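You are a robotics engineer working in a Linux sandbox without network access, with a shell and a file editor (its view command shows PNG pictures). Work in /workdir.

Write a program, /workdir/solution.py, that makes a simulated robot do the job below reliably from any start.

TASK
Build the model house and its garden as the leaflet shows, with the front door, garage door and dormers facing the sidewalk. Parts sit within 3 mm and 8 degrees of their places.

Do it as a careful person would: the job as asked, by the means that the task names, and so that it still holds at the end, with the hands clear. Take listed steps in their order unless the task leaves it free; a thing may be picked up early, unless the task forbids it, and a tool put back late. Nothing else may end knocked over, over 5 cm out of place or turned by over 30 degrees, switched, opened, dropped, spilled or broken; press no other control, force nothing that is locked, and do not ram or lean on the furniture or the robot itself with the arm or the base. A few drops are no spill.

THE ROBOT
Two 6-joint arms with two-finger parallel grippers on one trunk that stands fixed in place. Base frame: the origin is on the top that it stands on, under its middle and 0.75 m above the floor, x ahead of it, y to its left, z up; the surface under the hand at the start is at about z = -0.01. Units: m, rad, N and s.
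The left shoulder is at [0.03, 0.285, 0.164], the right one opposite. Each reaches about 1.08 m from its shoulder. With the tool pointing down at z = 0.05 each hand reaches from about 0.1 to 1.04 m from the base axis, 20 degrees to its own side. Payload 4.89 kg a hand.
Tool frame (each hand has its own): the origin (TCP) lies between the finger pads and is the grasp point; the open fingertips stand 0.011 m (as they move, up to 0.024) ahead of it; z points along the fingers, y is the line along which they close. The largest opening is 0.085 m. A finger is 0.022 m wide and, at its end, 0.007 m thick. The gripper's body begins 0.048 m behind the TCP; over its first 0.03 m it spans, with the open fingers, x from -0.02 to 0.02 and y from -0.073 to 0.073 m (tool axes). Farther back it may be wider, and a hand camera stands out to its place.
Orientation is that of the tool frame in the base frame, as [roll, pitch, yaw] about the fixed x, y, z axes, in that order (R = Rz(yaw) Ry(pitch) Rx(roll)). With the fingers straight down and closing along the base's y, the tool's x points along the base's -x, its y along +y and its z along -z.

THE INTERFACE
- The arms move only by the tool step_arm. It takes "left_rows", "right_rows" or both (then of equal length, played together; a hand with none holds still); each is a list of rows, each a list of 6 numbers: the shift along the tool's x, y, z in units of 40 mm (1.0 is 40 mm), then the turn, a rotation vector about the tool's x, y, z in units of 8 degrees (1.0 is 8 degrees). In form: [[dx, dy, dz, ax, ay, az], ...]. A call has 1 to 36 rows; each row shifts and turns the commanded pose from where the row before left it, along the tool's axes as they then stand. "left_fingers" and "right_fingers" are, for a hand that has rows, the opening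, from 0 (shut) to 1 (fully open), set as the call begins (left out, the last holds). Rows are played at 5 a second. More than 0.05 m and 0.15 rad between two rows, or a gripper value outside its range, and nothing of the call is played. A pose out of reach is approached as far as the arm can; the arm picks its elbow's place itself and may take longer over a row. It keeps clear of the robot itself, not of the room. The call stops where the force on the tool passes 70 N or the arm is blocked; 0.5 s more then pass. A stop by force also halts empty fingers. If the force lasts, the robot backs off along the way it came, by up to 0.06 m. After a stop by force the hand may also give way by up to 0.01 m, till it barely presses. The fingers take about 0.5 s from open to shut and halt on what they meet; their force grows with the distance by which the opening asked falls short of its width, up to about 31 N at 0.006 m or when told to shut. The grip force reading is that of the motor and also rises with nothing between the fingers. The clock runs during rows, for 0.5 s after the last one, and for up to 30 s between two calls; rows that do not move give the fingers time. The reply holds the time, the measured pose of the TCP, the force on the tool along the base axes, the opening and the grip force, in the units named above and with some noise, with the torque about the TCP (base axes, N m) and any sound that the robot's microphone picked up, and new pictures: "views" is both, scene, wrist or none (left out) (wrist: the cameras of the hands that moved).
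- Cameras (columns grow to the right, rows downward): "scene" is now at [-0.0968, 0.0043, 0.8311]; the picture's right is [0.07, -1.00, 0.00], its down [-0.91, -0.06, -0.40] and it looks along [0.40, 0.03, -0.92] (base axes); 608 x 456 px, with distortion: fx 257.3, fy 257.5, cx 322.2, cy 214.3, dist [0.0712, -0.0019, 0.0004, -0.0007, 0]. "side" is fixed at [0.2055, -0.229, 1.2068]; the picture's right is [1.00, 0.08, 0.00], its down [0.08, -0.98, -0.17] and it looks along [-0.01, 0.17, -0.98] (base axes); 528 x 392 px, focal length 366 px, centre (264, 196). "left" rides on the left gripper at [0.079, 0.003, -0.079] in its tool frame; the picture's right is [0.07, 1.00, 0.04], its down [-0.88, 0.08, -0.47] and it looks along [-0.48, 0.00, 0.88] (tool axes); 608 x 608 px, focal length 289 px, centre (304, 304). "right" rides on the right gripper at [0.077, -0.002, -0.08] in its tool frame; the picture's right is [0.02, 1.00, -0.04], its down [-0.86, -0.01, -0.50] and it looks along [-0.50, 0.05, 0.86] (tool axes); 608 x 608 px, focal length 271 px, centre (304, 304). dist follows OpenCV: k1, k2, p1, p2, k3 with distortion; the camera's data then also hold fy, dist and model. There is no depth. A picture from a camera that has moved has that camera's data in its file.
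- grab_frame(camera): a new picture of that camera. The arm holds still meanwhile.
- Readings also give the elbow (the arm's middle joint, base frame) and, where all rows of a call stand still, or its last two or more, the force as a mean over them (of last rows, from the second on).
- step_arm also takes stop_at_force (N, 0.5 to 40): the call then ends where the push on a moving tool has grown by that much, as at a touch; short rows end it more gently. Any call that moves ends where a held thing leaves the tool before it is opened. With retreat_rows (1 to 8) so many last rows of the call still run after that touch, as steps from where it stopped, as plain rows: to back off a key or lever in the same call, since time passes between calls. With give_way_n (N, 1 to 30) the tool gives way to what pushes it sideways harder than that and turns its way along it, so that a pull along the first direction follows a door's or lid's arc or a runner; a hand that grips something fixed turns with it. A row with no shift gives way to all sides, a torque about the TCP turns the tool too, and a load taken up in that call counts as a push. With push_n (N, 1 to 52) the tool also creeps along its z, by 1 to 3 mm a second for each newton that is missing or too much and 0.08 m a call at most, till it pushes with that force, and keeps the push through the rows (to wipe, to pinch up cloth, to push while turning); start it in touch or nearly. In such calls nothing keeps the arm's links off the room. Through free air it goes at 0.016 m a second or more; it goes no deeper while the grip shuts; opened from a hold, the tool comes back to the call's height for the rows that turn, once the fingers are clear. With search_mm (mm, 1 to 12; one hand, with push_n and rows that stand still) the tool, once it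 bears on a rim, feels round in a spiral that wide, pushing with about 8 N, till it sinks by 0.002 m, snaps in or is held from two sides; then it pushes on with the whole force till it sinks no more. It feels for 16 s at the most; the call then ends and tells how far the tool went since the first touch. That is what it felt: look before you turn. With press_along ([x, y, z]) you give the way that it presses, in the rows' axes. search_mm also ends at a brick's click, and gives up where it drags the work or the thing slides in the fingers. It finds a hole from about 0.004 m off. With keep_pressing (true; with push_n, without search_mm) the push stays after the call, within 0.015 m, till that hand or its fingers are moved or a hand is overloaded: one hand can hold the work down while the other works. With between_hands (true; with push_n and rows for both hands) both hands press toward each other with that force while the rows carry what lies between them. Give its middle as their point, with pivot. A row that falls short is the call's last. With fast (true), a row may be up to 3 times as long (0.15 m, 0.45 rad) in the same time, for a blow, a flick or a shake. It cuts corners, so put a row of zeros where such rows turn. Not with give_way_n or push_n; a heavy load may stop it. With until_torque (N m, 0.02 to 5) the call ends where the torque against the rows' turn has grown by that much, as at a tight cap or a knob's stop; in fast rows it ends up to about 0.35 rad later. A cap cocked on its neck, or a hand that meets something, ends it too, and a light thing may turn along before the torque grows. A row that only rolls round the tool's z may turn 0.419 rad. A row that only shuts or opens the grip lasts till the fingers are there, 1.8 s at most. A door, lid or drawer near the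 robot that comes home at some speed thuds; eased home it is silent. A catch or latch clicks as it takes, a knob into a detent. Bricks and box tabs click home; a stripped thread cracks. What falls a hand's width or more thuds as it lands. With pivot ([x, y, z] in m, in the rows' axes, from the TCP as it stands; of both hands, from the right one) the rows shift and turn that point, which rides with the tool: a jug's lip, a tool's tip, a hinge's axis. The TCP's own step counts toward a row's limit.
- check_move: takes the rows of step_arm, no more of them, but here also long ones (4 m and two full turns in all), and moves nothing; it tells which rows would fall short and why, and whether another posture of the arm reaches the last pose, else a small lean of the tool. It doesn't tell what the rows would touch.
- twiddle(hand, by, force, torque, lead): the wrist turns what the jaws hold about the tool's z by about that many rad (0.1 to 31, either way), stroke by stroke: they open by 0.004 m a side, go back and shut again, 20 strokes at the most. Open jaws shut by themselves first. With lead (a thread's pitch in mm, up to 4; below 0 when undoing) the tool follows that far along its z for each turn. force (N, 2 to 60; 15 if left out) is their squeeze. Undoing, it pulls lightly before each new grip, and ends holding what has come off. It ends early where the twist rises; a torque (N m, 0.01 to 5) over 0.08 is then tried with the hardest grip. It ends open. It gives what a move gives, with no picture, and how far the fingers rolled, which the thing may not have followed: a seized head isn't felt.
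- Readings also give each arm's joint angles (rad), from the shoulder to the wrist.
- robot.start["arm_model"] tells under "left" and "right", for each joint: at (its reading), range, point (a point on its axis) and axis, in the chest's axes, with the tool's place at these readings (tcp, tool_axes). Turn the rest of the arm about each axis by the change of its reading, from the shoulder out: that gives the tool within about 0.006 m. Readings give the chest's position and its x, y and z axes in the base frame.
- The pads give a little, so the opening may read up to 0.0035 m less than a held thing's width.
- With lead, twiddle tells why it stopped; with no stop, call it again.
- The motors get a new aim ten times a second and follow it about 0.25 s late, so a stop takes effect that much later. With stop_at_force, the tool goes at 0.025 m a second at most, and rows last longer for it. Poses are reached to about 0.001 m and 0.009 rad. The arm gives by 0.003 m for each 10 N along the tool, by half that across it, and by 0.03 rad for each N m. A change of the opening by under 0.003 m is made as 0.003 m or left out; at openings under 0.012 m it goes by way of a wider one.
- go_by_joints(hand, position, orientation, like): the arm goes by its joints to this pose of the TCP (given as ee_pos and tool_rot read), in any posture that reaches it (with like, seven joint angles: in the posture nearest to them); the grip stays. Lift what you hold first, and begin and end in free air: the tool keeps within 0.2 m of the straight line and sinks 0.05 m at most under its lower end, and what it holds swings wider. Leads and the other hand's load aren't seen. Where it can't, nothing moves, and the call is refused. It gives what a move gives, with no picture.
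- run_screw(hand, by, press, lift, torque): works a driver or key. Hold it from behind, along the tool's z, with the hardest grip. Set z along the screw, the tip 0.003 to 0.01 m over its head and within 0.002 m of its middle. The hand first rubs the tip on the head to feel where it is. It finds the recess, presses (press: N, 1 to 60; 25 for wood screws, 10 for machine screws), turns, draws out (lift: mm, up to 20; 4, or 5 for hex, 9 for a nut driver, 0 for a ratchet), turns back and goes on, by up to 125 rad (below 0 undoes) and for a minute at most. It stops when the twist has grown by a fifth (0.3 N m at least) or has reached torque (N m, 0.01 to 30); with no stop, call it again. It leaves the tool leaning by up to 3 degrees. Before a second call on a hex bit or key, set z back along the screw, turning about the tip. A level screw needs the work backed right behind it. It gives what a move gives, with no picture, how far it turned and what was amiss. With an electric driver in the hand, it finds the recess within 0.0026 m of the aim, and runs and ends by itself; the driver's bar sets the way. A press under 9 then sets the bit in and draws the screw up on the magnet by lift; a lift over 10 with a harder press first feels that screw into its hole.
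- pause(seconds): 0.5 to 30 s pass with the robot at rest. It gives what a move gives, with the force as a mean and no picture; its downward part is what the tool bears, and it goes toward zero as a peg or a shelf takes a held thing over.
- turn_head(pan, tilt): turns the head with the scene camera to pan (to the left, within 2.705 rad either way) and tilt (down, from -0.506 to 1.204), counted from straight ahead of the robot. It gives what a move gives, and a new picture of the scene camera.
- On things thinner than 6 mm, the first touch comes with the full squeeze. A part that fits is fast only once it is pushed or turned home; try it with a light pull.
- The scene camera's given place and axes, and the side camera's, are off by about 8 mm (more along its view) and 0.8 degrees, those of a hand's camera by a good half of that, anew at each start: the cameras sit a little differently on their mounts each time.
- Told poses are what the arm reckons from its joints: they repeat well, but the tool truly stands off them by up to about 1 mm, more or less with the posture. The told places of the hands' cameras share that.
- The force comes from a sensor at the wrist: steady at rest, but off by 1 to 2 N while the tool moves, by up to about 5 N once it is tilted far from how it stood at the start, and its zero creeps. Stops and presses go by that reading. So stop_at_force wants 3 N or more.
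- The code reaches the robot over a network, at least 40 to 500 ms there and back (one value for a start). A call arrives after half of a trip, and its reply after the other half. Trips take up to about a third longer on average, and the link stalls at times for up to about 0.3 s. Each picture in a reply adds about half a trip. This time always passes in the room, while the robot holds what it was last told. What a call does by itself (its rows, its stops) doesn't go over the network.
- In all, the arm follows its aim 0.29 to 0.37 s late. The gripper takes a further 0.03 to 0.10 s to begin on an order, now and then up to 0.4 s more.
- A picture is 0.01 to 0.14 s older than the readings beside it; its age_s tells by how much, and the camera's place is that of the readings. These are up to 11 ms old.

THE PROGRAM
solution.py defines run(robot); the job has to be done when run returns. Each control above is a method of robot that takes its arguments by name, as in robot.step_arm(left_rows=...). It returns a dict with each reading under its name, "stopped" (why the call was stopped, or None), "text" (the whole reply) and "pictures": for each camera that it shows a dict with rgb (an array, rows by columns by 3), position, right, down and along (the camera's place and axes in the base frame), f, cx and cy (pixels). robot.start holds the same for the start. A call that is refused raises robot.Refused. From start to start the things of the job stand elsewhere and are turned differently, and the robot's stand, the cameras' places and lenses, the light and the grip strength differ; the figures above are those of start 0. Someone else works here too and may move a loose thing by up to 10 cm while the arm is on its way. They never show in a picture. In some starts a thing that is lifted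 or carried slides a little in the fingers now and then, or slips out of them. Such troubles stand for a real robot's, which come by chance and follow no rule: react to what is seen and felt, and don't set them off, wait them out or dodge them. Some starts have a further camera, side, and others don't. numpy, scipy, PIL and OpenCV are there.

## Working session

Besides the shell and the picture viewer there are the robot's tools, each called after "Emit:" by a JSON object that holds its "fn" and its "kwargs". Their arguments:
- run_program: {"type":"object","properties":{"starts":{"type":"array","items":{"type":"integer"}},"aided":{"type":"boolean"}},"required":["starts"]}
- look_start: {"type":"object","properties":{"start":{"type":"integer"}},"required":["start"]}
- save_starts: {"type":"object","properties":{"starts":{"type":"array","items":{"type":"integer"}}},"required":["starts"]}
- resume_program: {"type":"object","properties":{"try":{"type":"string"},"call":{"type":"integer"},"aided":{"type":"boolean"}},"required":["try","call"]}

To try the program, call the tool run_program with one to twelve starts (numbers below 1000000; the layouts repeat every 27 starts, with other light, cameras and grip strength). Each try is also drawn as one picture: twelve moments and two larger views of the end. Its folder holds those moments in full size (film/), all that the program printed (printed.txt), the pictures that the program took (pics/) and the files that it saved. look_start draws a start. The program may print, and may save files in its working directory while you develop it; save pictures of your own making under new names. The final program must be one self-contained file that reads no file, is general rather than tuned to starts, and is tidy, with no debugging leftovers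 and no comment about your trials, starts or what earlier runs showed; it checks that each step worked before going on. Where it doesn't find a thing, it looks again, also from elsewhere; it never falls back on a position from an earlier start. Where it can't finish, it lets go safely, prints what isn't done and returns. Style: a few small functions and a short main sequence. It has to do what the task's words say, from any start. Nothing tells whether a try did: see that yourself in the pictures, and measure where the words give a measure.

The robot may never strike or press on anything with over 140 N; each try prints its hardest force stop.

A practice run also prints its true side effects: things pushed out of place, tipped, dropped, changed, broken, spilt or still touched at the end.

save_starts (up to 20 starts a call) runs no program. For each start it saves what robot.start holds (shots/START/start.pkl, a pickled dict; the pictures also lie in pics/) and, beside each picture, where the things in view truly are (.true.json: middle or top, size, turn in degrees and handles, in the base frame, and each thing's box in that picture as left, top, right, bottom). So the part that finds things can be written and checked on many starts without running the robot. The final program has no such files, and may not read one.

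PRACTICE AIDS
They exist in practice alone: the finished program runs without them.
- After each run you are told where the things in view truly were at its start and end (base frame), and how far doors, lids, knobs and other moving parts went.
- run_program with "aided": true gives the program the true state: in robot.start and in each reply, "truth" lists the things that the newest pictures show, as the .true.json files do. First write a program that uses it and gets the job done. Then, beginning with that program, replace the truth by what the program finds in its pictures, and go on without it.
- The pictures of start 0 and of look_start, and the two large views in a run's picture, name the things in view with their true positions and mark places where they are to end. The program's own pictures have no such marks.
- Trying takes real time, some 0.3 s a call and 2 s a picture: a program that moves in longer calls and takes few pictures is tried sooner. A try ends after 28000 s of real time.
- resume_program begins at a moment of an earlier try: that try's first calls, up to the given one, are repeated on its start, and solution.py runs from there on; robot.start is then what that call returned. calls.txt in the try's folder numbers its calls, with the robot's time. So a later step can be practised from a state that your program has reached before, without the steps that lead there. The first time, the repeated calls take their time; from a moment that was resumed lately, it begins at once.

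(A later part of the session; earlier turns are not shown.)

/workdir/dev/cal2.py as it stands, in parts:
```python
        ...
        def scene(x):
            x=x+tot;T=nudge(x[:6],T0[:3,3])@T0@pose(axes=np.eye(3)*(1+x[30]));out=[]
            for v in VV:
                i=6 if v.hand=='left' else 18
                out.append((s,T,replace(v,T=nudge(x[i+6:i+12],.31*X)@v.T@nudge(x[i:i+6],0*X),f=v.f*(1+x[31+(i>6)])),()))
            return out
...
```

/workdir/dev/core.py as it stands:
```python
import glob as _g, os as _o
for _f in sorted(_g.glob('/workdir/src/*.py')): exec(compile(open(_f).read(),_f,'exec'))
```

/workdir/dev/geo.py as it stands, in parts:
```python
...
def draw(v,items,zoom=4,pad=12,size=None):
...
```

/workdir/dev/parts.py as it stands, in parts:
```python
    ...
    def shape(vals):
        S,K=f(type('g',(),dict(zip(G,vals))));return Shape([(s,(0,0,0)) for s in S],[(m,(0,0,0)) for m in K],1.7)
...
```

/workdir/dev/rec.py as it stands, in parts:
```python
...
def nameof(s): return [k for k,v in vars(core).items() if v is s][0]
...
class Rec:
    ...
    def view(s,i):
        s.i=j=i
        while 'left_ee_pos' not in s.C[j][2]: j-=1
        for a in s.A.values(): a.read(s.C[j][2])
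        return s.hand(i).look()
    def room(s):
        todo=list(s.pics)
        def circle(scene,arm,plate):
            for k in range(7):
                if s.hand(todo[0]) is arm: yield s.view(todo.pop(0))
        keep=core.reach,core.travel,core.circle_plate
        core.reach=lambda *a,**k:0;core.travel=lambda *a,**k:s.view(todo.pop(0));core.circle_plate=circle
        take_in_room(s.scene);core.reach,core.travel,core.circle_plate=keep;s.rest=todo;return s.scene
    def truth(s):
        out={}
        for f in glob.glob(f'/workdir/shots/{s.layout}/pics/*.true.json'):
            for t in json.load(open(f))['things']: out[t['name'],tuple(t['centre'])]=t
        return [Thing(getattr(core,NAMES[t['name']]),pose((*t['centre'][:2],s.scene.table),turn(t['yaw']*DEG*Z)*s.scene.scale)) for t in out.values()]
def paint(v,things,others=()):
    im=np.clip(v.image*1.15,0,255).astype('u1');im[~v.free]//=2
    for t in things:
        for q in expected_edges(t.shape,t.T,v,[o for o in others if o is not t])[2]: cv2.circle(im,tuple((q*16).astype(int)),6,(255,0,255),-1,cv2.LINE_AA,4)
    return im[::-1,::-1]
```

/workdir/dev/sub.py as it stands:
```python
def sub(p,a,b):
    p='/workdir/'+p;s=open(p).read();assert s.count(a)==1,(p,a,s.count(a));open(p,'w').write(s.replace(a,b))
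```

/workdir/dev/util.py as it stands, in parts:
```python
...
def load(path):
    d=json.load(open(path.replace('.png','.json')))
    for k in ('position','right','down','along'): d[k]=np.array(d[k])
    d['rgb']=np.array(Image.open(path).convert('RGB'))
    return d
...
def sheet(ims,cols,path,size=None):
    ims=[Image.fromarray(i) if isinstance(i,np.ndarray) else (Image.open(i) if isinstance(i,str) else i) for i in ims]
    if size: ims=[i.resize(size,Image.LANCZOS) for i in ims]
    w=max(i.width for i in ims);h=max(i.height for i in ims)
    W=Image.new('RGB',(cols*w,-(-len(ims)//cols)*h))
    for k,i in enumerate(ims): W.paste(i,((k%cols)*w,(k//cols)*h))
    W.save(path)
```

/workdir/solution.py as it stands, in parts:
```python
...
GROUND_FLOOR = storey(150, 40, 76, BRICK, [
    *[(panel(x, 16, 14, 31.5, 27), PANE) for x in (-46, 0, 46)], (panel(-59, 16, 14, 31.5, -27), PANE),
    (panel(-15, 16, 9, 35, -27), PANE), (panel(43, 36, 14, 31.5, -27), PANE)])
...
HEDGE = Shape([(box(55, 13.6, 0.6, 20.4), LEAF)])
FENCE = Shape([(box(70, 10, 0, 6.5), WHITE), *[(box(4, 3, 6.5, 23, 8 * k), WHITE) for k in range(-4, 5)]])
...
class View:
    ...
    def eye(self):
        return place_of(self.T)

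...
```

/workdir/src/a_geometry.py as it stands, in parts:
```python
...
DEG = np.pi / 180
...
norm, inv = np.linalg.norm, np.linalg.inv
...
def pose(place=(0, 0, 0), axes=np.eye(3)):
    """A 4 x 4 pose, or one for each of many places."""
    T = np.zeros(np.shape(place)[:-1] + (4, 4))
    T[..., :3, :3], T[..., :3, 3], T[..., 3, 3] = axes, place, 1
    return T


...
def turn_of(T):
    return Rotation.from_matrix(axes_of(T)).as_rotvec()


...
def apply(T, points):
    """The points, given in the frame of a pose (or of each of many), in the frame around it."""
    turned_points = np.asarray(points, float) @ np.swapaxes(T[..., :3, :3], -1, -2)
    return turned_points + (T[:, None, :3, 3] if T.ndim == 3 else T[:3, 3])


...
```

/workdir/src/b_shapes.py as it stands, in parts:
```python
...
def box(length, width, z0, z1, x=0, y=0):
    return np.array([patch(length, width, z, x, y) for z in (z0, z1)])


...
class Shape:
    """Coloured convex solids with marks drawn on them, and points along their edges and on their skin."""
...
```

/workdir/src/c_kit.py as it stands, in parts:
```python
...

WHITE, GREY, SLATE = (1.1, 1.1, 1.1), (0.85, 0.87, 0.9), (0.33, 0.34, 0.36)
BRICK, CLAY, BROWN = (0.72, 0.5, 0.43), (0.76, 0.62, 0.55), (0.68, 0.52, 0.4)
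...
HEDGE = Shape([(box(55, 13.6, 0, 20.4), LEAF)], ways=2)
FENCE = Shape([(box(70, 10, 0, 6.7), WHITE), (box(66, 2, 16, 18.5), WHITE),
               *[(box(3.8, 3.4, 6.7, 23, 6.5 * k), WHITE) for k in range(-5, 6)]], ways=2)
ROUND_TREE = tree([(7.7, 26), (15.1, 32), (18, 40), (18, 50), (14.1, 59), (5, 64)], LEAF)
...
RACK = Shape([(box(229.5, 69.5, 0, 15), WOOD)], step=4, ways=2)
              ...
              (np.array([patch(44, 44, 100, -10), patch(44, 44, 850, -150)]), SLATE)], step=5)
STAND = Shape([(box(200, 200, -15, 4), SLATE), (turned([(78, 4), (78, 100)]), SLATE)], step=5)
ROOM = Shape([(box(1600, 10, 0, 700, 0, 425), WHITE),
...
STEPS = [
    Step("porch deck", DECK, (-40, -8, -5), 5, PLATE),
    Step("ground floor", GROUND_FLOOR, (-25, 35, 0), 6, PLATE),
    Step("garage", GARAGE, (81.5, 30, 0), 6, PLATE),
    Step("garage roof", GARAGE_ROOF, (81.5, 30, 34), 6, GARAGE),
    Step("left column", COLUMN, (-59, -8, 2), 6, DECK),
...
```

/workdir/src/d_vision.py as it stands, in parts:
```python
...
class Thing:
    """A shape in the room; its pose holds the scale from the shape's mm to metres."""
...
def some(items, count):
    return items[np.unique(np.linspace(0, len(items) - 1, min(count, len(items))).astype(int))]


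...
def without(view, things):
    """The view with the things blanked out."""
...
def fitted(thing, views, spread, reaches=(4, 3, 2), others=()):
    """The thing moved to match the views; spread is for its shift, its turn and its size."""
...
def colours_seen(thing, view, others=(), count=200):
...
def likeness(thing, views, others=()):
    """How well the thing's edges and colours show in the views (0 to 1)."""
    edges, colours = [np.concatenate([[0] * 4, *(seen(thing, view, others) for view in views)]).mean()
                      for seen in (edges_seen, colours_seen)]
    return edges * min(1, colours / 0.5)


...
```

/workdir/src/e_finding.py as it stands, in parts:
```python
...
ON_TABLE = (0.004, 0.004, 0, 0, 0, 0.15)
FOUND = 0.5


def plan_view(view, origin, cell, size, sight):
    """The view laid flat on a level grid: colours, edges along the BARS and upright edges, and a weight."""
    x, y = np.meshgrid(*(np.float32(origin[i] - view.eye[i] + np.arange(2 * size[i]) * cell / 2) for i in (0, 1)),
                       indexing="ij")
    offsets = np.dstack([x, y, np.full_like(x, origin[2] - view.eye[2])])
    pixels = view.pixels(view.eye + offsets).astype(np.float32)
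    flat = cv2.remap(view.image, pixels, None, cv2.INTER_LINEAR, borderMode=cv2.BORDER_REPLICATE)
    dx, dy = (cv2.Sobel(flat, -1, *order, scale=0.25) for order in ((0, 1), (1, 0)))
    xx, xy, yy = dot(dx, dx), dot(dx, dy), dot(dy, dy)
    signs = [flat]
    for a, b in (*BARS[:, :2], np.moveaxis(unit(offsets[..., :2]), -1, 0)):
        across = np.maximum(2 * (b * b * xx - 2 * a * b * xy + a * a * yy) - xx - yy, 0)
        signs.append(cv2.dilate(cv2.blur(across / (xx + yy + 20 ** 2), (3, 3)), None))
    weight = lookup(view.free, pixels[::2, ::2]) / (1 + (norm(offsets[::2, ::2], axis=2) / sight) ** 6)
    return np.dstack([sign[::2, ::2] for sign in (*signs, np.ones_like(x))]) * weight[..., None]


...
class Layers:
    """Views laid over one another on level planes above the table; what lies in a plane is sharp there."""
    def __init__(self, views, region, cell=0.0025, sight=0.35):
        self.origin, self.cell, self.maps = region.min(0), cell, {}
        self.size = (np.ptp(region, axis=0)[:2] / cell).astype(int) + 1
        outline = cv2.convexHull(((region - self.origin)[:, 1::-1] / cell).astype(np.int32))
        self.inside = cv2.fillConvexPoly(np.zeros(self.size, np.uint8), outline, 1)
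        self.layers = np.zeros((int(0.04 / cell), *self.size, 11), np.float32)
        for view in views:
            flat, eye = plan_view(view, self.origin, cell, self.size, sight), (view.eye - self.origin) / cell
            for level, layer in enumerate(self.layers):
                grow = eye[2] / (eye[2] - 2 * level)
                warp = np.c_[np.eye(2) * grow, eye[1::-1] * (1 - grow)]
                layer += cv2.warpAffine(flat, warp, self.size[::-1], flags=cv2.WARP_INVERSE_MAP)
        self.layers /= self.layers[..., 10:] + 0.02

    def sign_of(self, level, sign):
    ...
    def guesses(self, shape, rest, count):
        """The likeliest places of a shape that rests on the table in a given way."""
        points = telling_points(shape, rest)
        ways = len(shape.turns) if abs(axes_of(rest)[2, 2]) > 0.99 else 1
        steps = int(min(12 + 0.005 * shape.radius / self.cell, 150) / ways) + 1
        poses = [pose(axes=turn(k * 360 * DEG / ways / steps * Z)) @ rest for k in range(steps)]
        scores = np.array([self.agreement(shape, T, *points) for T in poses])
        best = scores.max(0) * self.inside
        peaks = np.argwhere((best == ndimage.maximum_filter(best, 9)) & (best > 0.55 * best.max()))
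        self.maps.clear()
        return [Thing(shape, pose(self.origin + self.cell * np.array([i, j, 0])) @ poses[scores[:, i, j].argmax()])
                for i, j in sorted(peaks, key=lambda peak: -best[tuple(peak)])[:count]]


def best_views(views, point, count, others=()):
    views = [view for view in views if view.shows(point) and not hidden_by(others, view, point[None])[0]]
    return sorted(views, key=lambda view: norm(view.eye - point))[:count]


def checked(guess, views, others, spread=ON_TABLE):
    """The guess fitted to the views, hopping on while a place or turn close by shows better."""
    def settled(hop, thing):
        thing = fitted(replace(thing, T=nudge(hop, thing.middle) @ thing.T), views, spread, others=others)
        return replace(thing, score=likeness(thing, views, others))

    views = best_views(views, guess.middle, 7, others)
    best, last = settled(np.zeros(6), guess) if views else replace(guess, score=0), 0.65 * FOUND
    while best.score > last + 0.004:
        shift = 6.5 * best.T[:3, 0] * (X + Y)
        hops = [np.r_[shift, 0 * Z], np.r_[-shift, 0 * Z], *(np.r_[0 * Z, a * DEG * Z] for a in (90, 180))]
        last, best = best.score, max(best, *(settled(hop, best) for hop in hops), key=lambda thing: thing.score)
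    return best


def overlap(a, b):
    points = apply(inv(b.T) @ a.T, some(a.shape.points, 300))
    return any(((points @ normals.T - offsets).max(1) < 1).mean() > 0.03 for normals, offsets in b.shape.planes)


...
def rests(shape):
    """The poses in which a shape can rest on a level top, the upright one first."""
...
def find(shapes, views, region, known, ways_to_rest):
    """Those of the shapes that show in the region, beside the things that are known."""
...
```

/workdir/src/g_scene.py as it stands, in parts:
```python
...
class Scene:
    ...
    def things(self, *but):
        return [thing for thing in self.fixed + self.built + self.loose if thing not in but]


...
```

View /workdir/view/a.png

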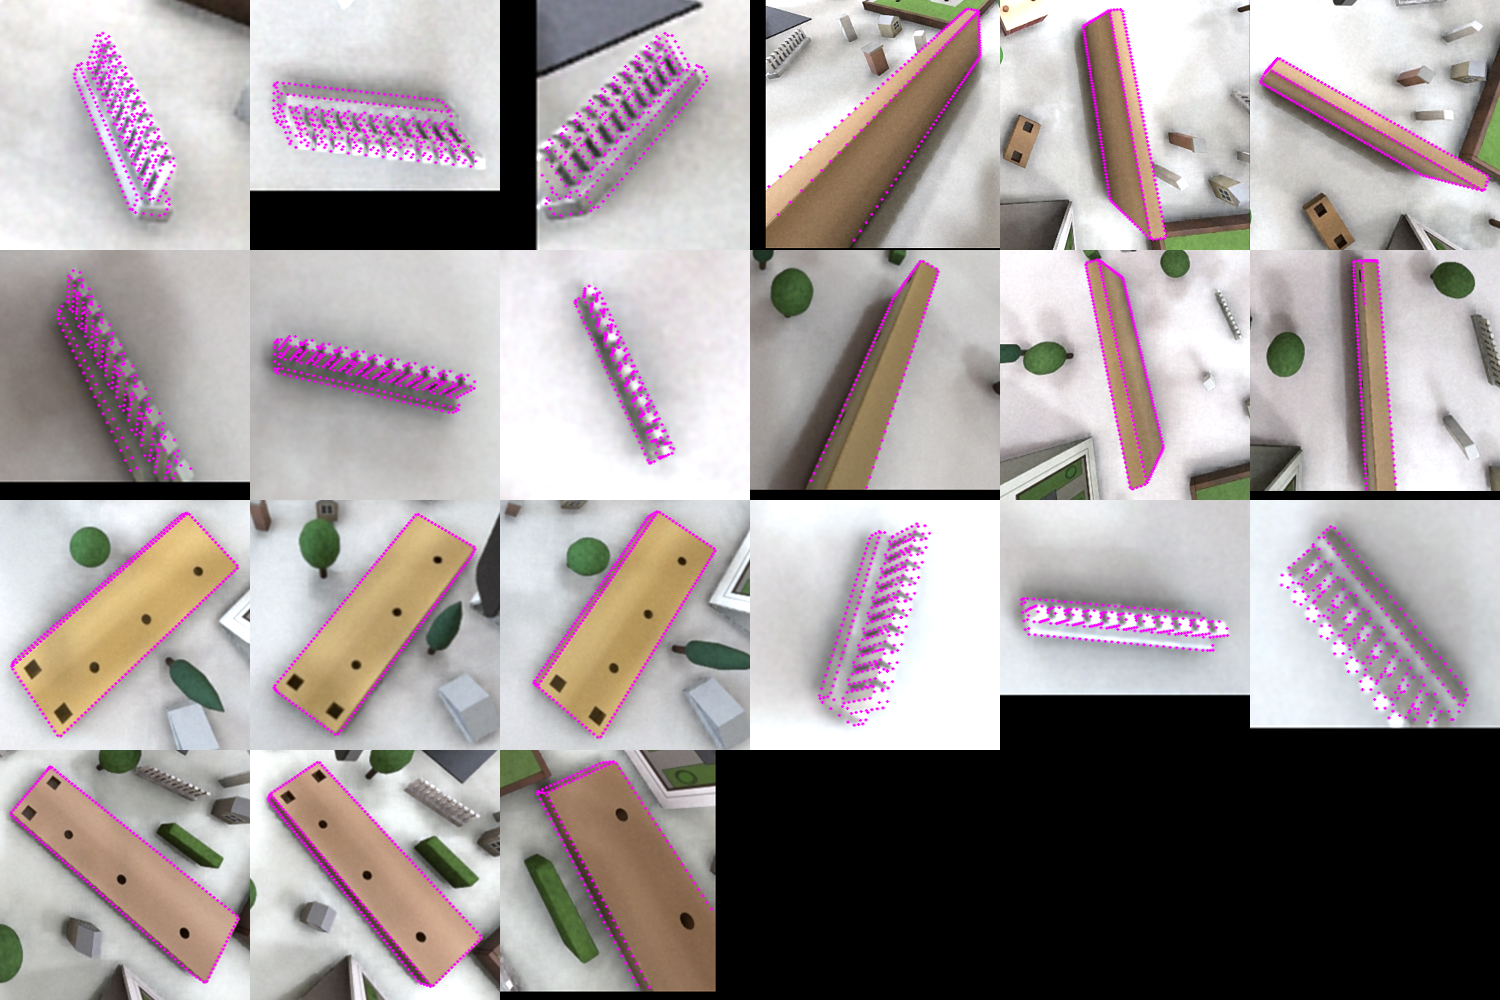

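```bash
cd /workdir/dev; cat > q.py <<'E'
from rec import *
r=Rec('008_start1');sc=r.room();V=sc.views+[r.view(i) for i in r.rest];TT=r.truth();S=pose(axes=np.eye(3)*sc.scale)
t=[t for t in TT if t.shape is GROUND_FLOOR][0];print(t.middle,checked(t,V,sc.things()).score,[(nameof(o.shape),overlap(t,o)) for o in sc.things()])
ims=[paint(v,[t]+sc.things()) for v in best_views(V,t.middle,2)]
r=Rec('008_start26');sc=r.room();V=sc.views+[r.view(i) for i in r.rest];TT=r.truth();S=pose(axes=np.eye(3)*sc.scale)
L=Layers([without(v,sc.things()) for v in V],sc.top-.015*Z)
h=[t for t in TT if t.shape is HEDGE][0];i,j=((h.middle-L.origin)/L.cell)[:2].astype(int)
def crop(a): return cv2.resize(np.clip(a[i-50:i+50,j-50:j+50],0,255).astype('u1'),(304,304),interpolation=cv2.INTER_NEAREST)
T=[]
for l in(0,1,2,4):
    A=L.layers[l];T+=[crop(A[...,:3]),crop(np.dstack([A[...,3:9].max(2)*255]*3)),crop(np.dstack([A[...,9]*255]*3))]
sheet([T[k*3+c] for c in range(3) for k in range(4)],4,'../view/b.png');sheet(ims,2,'../view/a.png');sheet(['../view/b.png','../view/a.png'],1,'../view/a.png')
print(L.origin+L.cell*np.array([i-50,j-50,0]))
E
python3 q.py
```

```text
[0.162 0.259 0.021] 0.7956908972968323 [('POST', False), ('STAND', True), ('STAND', False), ('LEAFLET', False), ('ROOM', False), ('PLATE', False)]
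[ 0.141 -0.406 -0.002]
```

View /workdir/view/a.png

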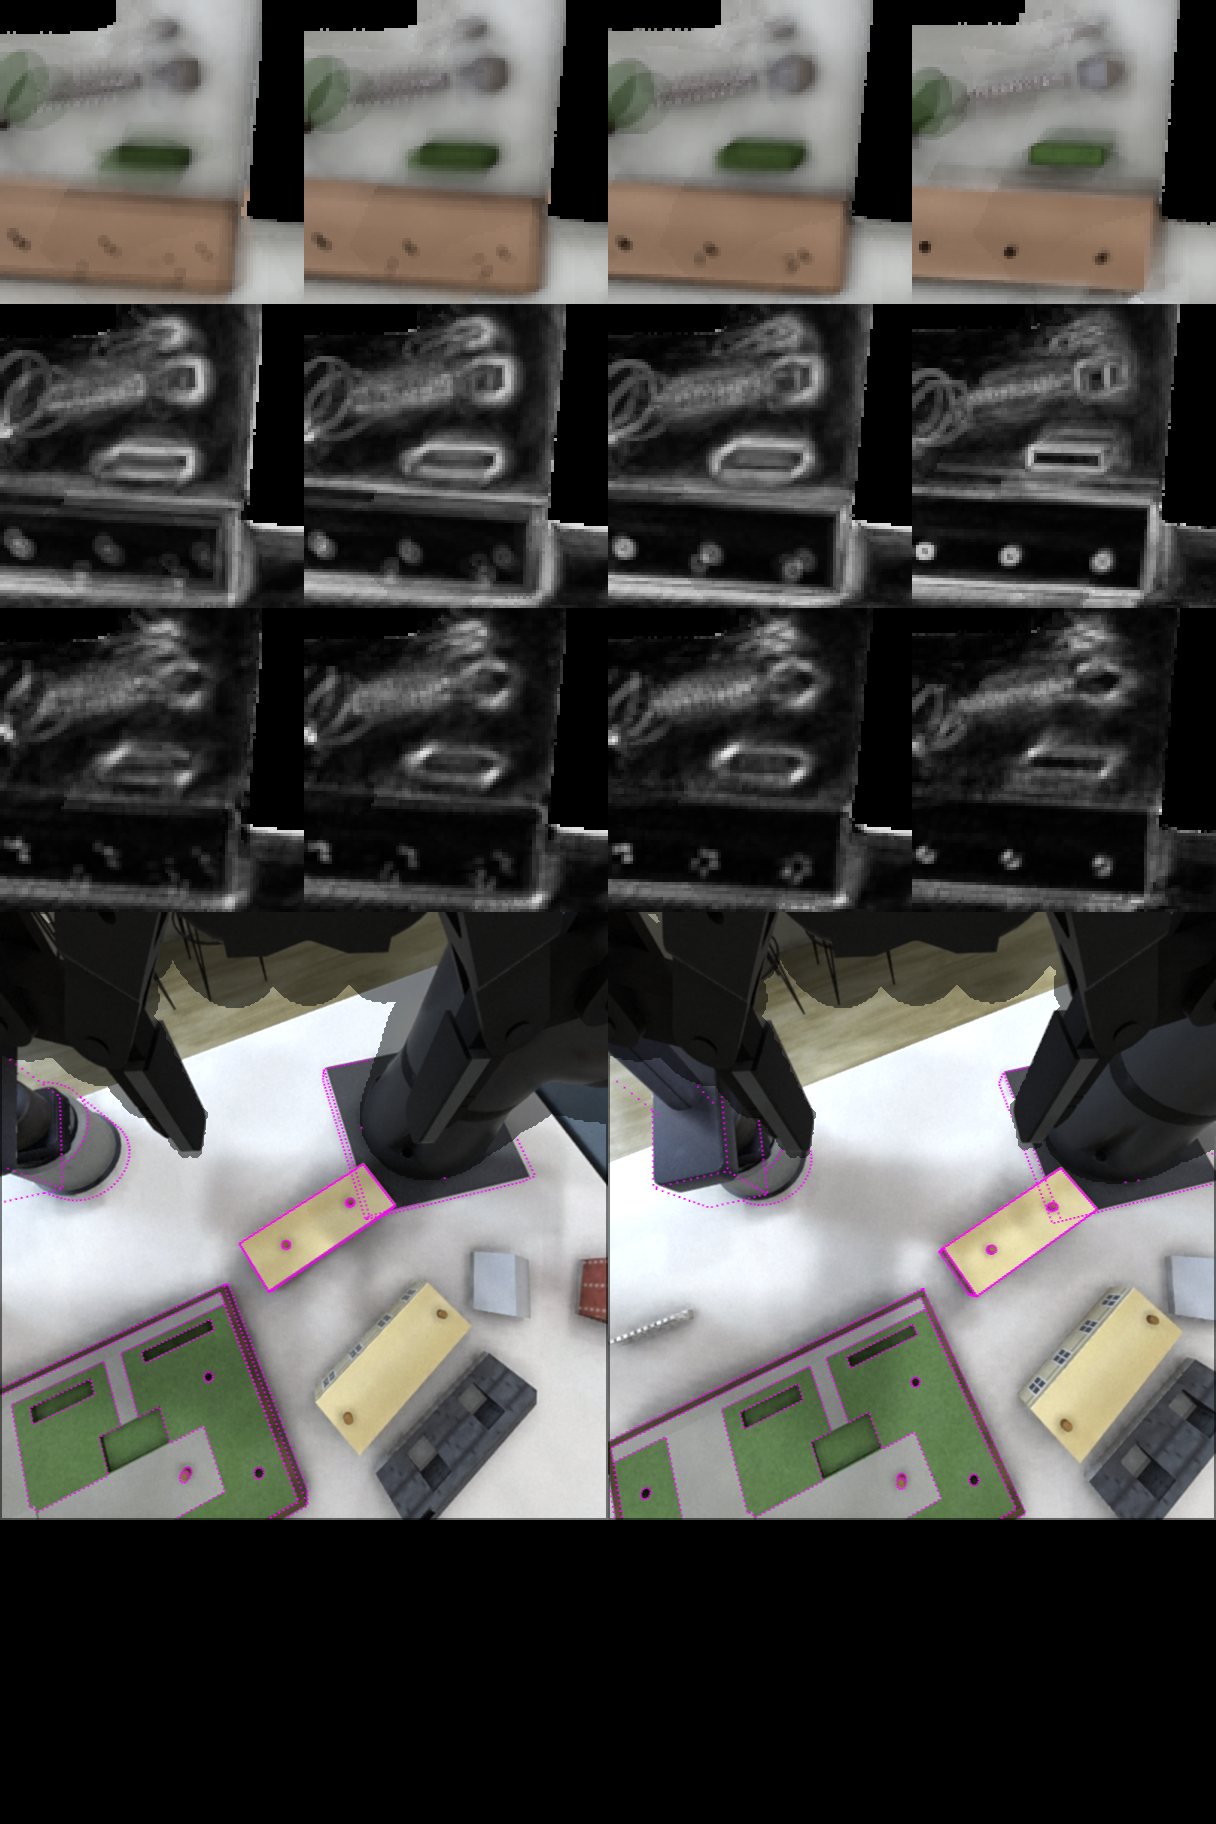

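```bash
cd /workdir/dev; python3 - <<'E'
from sub import sub
sub('src/e_finding.py','''        self.layers /= self.layers[..., 10:] + 0.02
''','''        self.layers /= self.layers[..., 10:] + np.float32([0.02] * 3 + [REG] * 8)
''')
sub('src/e_finding.py','FOUND = 0.5\n','FOUND = 0.5\nREG = 0.7\nCON = 20\n')
sub('src/e_finding.py','xx + yy + 20 ** 2','xx + yy + CON ** 2')
sub('src/e_finding.py','0.55 * best.max()','0.35 * best.max()')
E
cat > q.py <<'E'
from rec import *
def fence(c): return Shape([(box(70, 10, 0, 6.7), c), (box(66, 2, 16, 18.5), c),*[(box(3.8, 3.4, 6.7, 23, 6.5 * k), c) for k in range(-5, 6)]], ways=2)
G=fence((.8,.8,.8));ims=[];D={}
for run in('008_start5','008_start8','008_start1','008_start26'):
    r=Rec(run);sc=r.room();V=sc.views+[r.view(i) for i in r.rest];TT=[t for t in r.truth() if t.shape is not FENCE];S=pose(axes=np.eye(3)*sc.scale)
    K=sc.things()+TT;W=[without(v,K) for v in V];best=None
    for core.REG,core.CON in((.7,12),(.7,20),(.02,20),(1.5,12),(.7,7)):
        L=Layers(W,sc.top-.015*Z)
        if best is None: best=max((checked(g,V,K) for g in L.guesses(G,S,25)),key=lambda t:t.score);print(run,best.score,best.middle)
        print('  ',core.REG,core.CON,[[(k,round(norm(g.middle-best.middle)*1e3)) for k,g in enumerate(L.guesses(s,S,60)) if norm(g.middle-best.middle)<.03][:2] for s in(FENCE,G)])
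    vs=best_views(V,best.middle,7,K);D[run]=(vs,best.T)
    for s in (FENCE,G):
      o=[]
      for k in np.arange(-3,3.1,1):
        t=fitted(Thing(s,best.T@pose(6.5*k*X)),vs,ON_TABLE,others=K);o.append('%02d(%02d)'%(likeness(t,vs,K)*100,100*np.concatenate([colours_seen(t,v,K) for v in vs]).mean()))
      print(' '.join(o))
    ims+=[draw(v,[(best.shape,best.T)],size=250,pad=20) for v in (vs*4)[:3]]
sheet(ims,6,'../view/a.png')
E
python3 q.py
```

```text
008_start5 0.4997161579218964 [ 0.238 -0.394  0.01 ]
   0.7 12 [[(0, 6)], [(0, 3)]]
   0.7 20 [[(0, 6)], [(0, 1)]]
   0.02 20 [[(0, 6)], [(0, 1)]]
   1.5 12 [[(0, 6)], [(0, 3)]]
   0.7 7 [[(0, 6)], [(0, 3)]]
43(66) 46(67) 48(68) 50(68) 47(69) 45(68) 42(67)
43(56) 46(58) 48(59) 50(59) 47(59) 45(57) 42(55)
008_start8 0.6717207082815218 [ 0.298 -0.295  0.008]
   0.7 12 [[(23, 26), (39, 26)], [(0, 4)]]
   0.7 20 [[(1, 14), (6, 26)], [(0, 2)]]
   0.02 20 [[(7, 14), (19, 26)], [(0, 2)]]
   1.5 12 [[(9, 26), (29, 26)], [(0, 4)]]
   0.7 7 [[], [(0, 4), (1, 11)]]
53(56) 58(56) 64(56) 70(56) 64(58) 59(59) 54(61)
53(60) 58(62) 64(62) 70(61) 64(62) 59(60) 54(59)
008_start1 0.41280412966887486 [ 0.171 -0.122  0.01 ]
   0.7 12 [[(0, 6)], [(0, 3)]]
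   0.7 20 [[(0, 5)], [(0, 4)]]
   0.02 20 [[(1, 5)], [(0, 4)]]
   1.5 12 [[(0, 6)], [(0, 3)]]
   0.7 7 [[(0, 6)], [(0, 3)]]
33(68) 36(68) 39(69) 41(68) 39(68) 36(67) 33(66)
33(59) 36(60) 39(62) 41(63) 39(62) 36(60) 33(57)
008_start26 0.6069205717177295 [ 0.212 -0.328  0.01 ]
   0.7 12 [[(23, 1), (38, 24)], [(1, 8)]]
   0.7 20 [[(2, 1)], [(0, 1)]]
   0.02 20 [[(4, 1), (10, 28)], [(0, 1)]]
   1.5 12 [[(24, 1)], [(2, 8)]]
   0.7 7 [[(39, 26)], [(3, 15)]]
49(60) 52(60) 53(61) 58(59) 52(58) 49(59) 47(60)
49(68) 52(68) 53(68) 58(69) 52(67) 49(67) 47(66)
```

View /workdir/view/a.png

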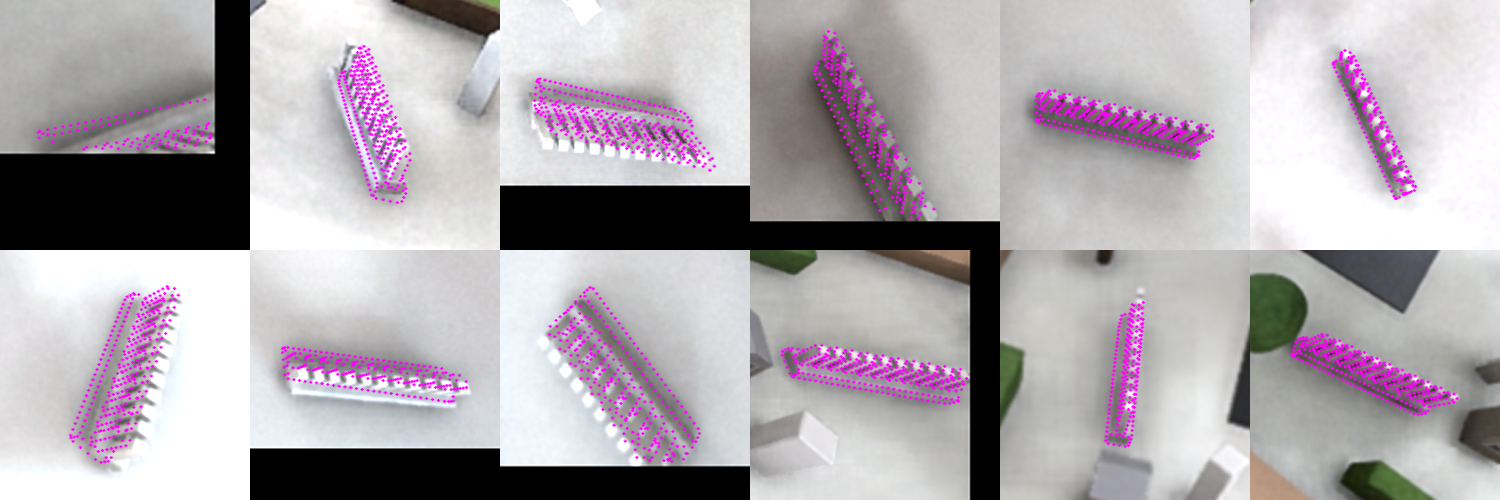

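```bash
cd /workdir/dev; python3 - <<'E'
from sub import sub
sub('src/e_finding.py','REG = 0.7\nCON = 20\n','')
sub('src/e_finding.py','[REG]','[0.7]')
sub('src/e_finding.py','CON ** 2','20 ** 2')
sub('src/e_finding.py','0.35 * best.max()','0.5 * best.max()')
sub('src/e_finding.py','''        shift = 6.5 * best.T[:3, 0] * (X + Y)
        hops = [np.r_[shift, 0 * Z], np.r_[-shift, 0 * Z], *(np.r_[0 * Z, a * DEG * Z] for a in (90, 180))]
''','''        along = best.T[:3, 0] * (X + Y)
        hops = [np.r_[a * along + b * np.cross(Z, along), angle * DEG * Z] for a, b, angle in HOPS]
''')
sub('src/e_finding.py','FOUND = 0.5\n','''HOPS = [(6.5, 0, 0), (-6.5, 0, 0), (3, 1, 0), (-3, -1, 0), (0, 3, 0), (0, -3, 0), (0, 0, 90), (0, 0, 180)]
FOUND = 0.5
''')
sub('src/c_kit.py','''FENCE = Shape([(box(70, 10, 0, 6.7), WHITE), (box(66, 2, 16, 18.5), WHITE),
               *[(box(3.8, 3.4, 6.7, 23, 6.5 * k), WHITE) for''','''FENCE = Shape([(box(70, 10, 0, 6.7), SHADED), (box(66, 2, 16, 18.5), SHADED),
               *[(box(3.8, 3.4, 6.7, 23, 6.5 * k), SHADED) for''')
sub('src/c_kit.py','WHITE, GREY, SLATE = (1.1, 1.1, 1.1), ','WHITE, SHADED, GREY, SLATE = (1.1, 1.1, 1.1), (0.8, 0.8, 0.8), ')
sub('src/e_finding.py','''def overlap(a, b):
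    points = apply(inv(b.T) @ a.T, some(a.shape.points, 300))
    return any(((points @ normals.T - offsets).max(1) < 1).mean() > 0.03 for normals, offsets in b.shape.planes)
''','''def overlap(a, b):
    core = apply(inv(b.T) @ a.T, 0.6 * some(a.shape.points, 300) + 0.4 * a.shape.middle)
    return any(((core @ normals.T - offsets).max(1) < 1).mean() > 0.03 for normals, offsets in b.shape.planes)
''')
sub('src/c_kit.py','box(200, 200, -15, 4)','box(200, 200, -15, 0)')
sub('src/c_kit.py','(78, 4), (78, 100)','(78, 0), (78, 100)')
E
cat > q.py <<'E'
from rec import *
ims=[]
for run in('008_start5','008_start8','008_start1','008_start26'):
    r=Rec(run);sc=r.room();V=sc.views+[r.view(i) for i in r.rest];TT=r.truth();S=pose(axes=np.eye(3)*sc.scale)
    want=[s.shape for s in STEPS]+[RACK];print(run,sc.table)
    for n in (1,1,9):
        if not want: break
        t=time.time();F=find(want,V,sc.top-.015*Z,sc.things(),lambda s:[S@T for T in rests(s)[:n]]);sc.loose+=F
        for f in F: want.remove(f.shape)
        print(round(time.time()-t),' '.join('%s %02d'%(nameof(f.shape)[:8],f.score*100) for f in F[-5:]),'| missing',[nameof(s) for s in want])
    for t in TT:
        f=min(sc.loose,key=lambda f:norm(f.middle-t.middle));e=norm(f.middle-t.middle);a=norm(turn_of(inv(t.T)@f.T@t.shape.turns),axis=1).min()/DEG
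        if e>.0017 or a>2.5 and len(t.shape.turns)<9 or f.shape is not t.shape: print('   ',nameof(t.shape),e,a)
    for th in sc.loose:
        if th.shape in(FENCE,): ims+=[draw(v,[(th.shape,th.T)],size=250) for v in (best_views(V,th.middle,3)*4)[:3]]
    pickle.dump(dict(things=[[(nameof(t.shape),t.T) for t in g] for g in (sc.fixed,sc.built,sc.loose)],table=sc.table,scale=sc.scale,top=sc.top),open(f'scene{r.layout}.pkl','wb'))
sheet(ims,6,'../view/a.png')
E
python3 q.py; python3 - <<'E'
import json,glob
print([json.load(open(glob.glob(f'/workdir/shots/{k}/pics/*scene.true.json')[0]))['things'][0]['foot_top_z'][0] for k in range(32)])
E
```

```text
008_start5 -0.0017413994113315324
24 GARAGE_R 71 COLUMN 69 FENCE 69 DORMER 65 COLUMN 64 | missing ['RACK']
4  | missing ['RACK']
8 RACK 78 | missing []
008_start8 -0.003806931347059299
23 DORMER 72 COLUMN 68 FENCE 67 PORCH_RO 66 COLUMN 64 | missing ['RACK']
5  | missing ['RACK']
12 RACK 82 | missing []
008_start1 -0.0014718514100472112
19 GARAGE 66 GARAGE_R 65 MAIN_ROO 65 PORCH_RO 62 COLUMN 61 | missing []
008_start26 -0.001989589902960009
19 COLUMN 72 UPPER_FL 71 GARAGE_R 67 PORCH_RO 66 FENCE 60 | missing []
[-0.01, -0.002, -0.006, -0.008, 0.0, -0.002, -0.009, -0.006, -0.004, -0.004, -0.007, 0.0, -0.006, -0.008, -0.001, -0.002, -0.008, -0.002, -0.006, -0.008, -0.006, -0.003, -0.006, -0.007, -0.004, 0.0, -0.002, -0.01, -0.002, -0.006, -0.008, 0.0]
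```

View /workdir/view/a.png

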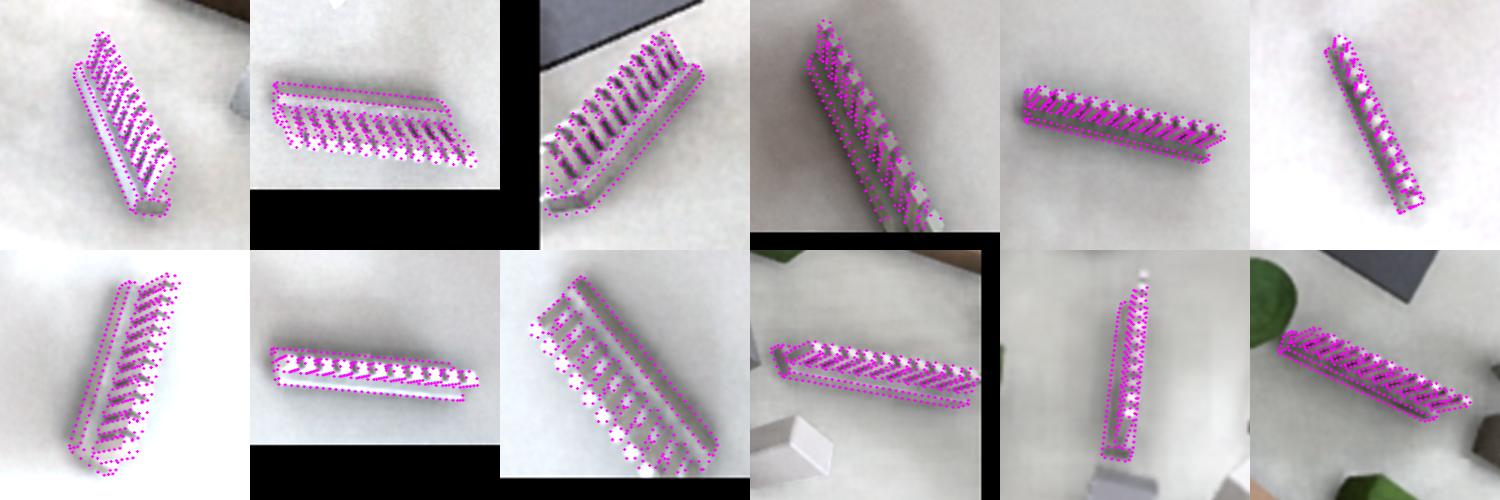

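```bash
cd /workdir/dev; cat > q2.py <<'E'
from rec import *
r=Rec('008_start26');sc=r.room();V=sc.views+[r.view(i) for i in r.rest]
T=[T for n,T in pickle.load(open('scene26.pkl','rb'))['things'][2] if n=='FENCE'][0];t=Thing(FENCE,T)
B=Shape([(box(70,10,0,6.7),WHITE),*[(box(3.8,3.4,22.9,23,6.5*k),WHITE) for k in(-5,0,5)]])
vs=best_views(V,t.middle,6)
sheet([draw(v,[(B,T)],size=500,pad=18) for v in vs],3,'../view/a.png')
E
python3 q2.py
```

```text
(no output)
```

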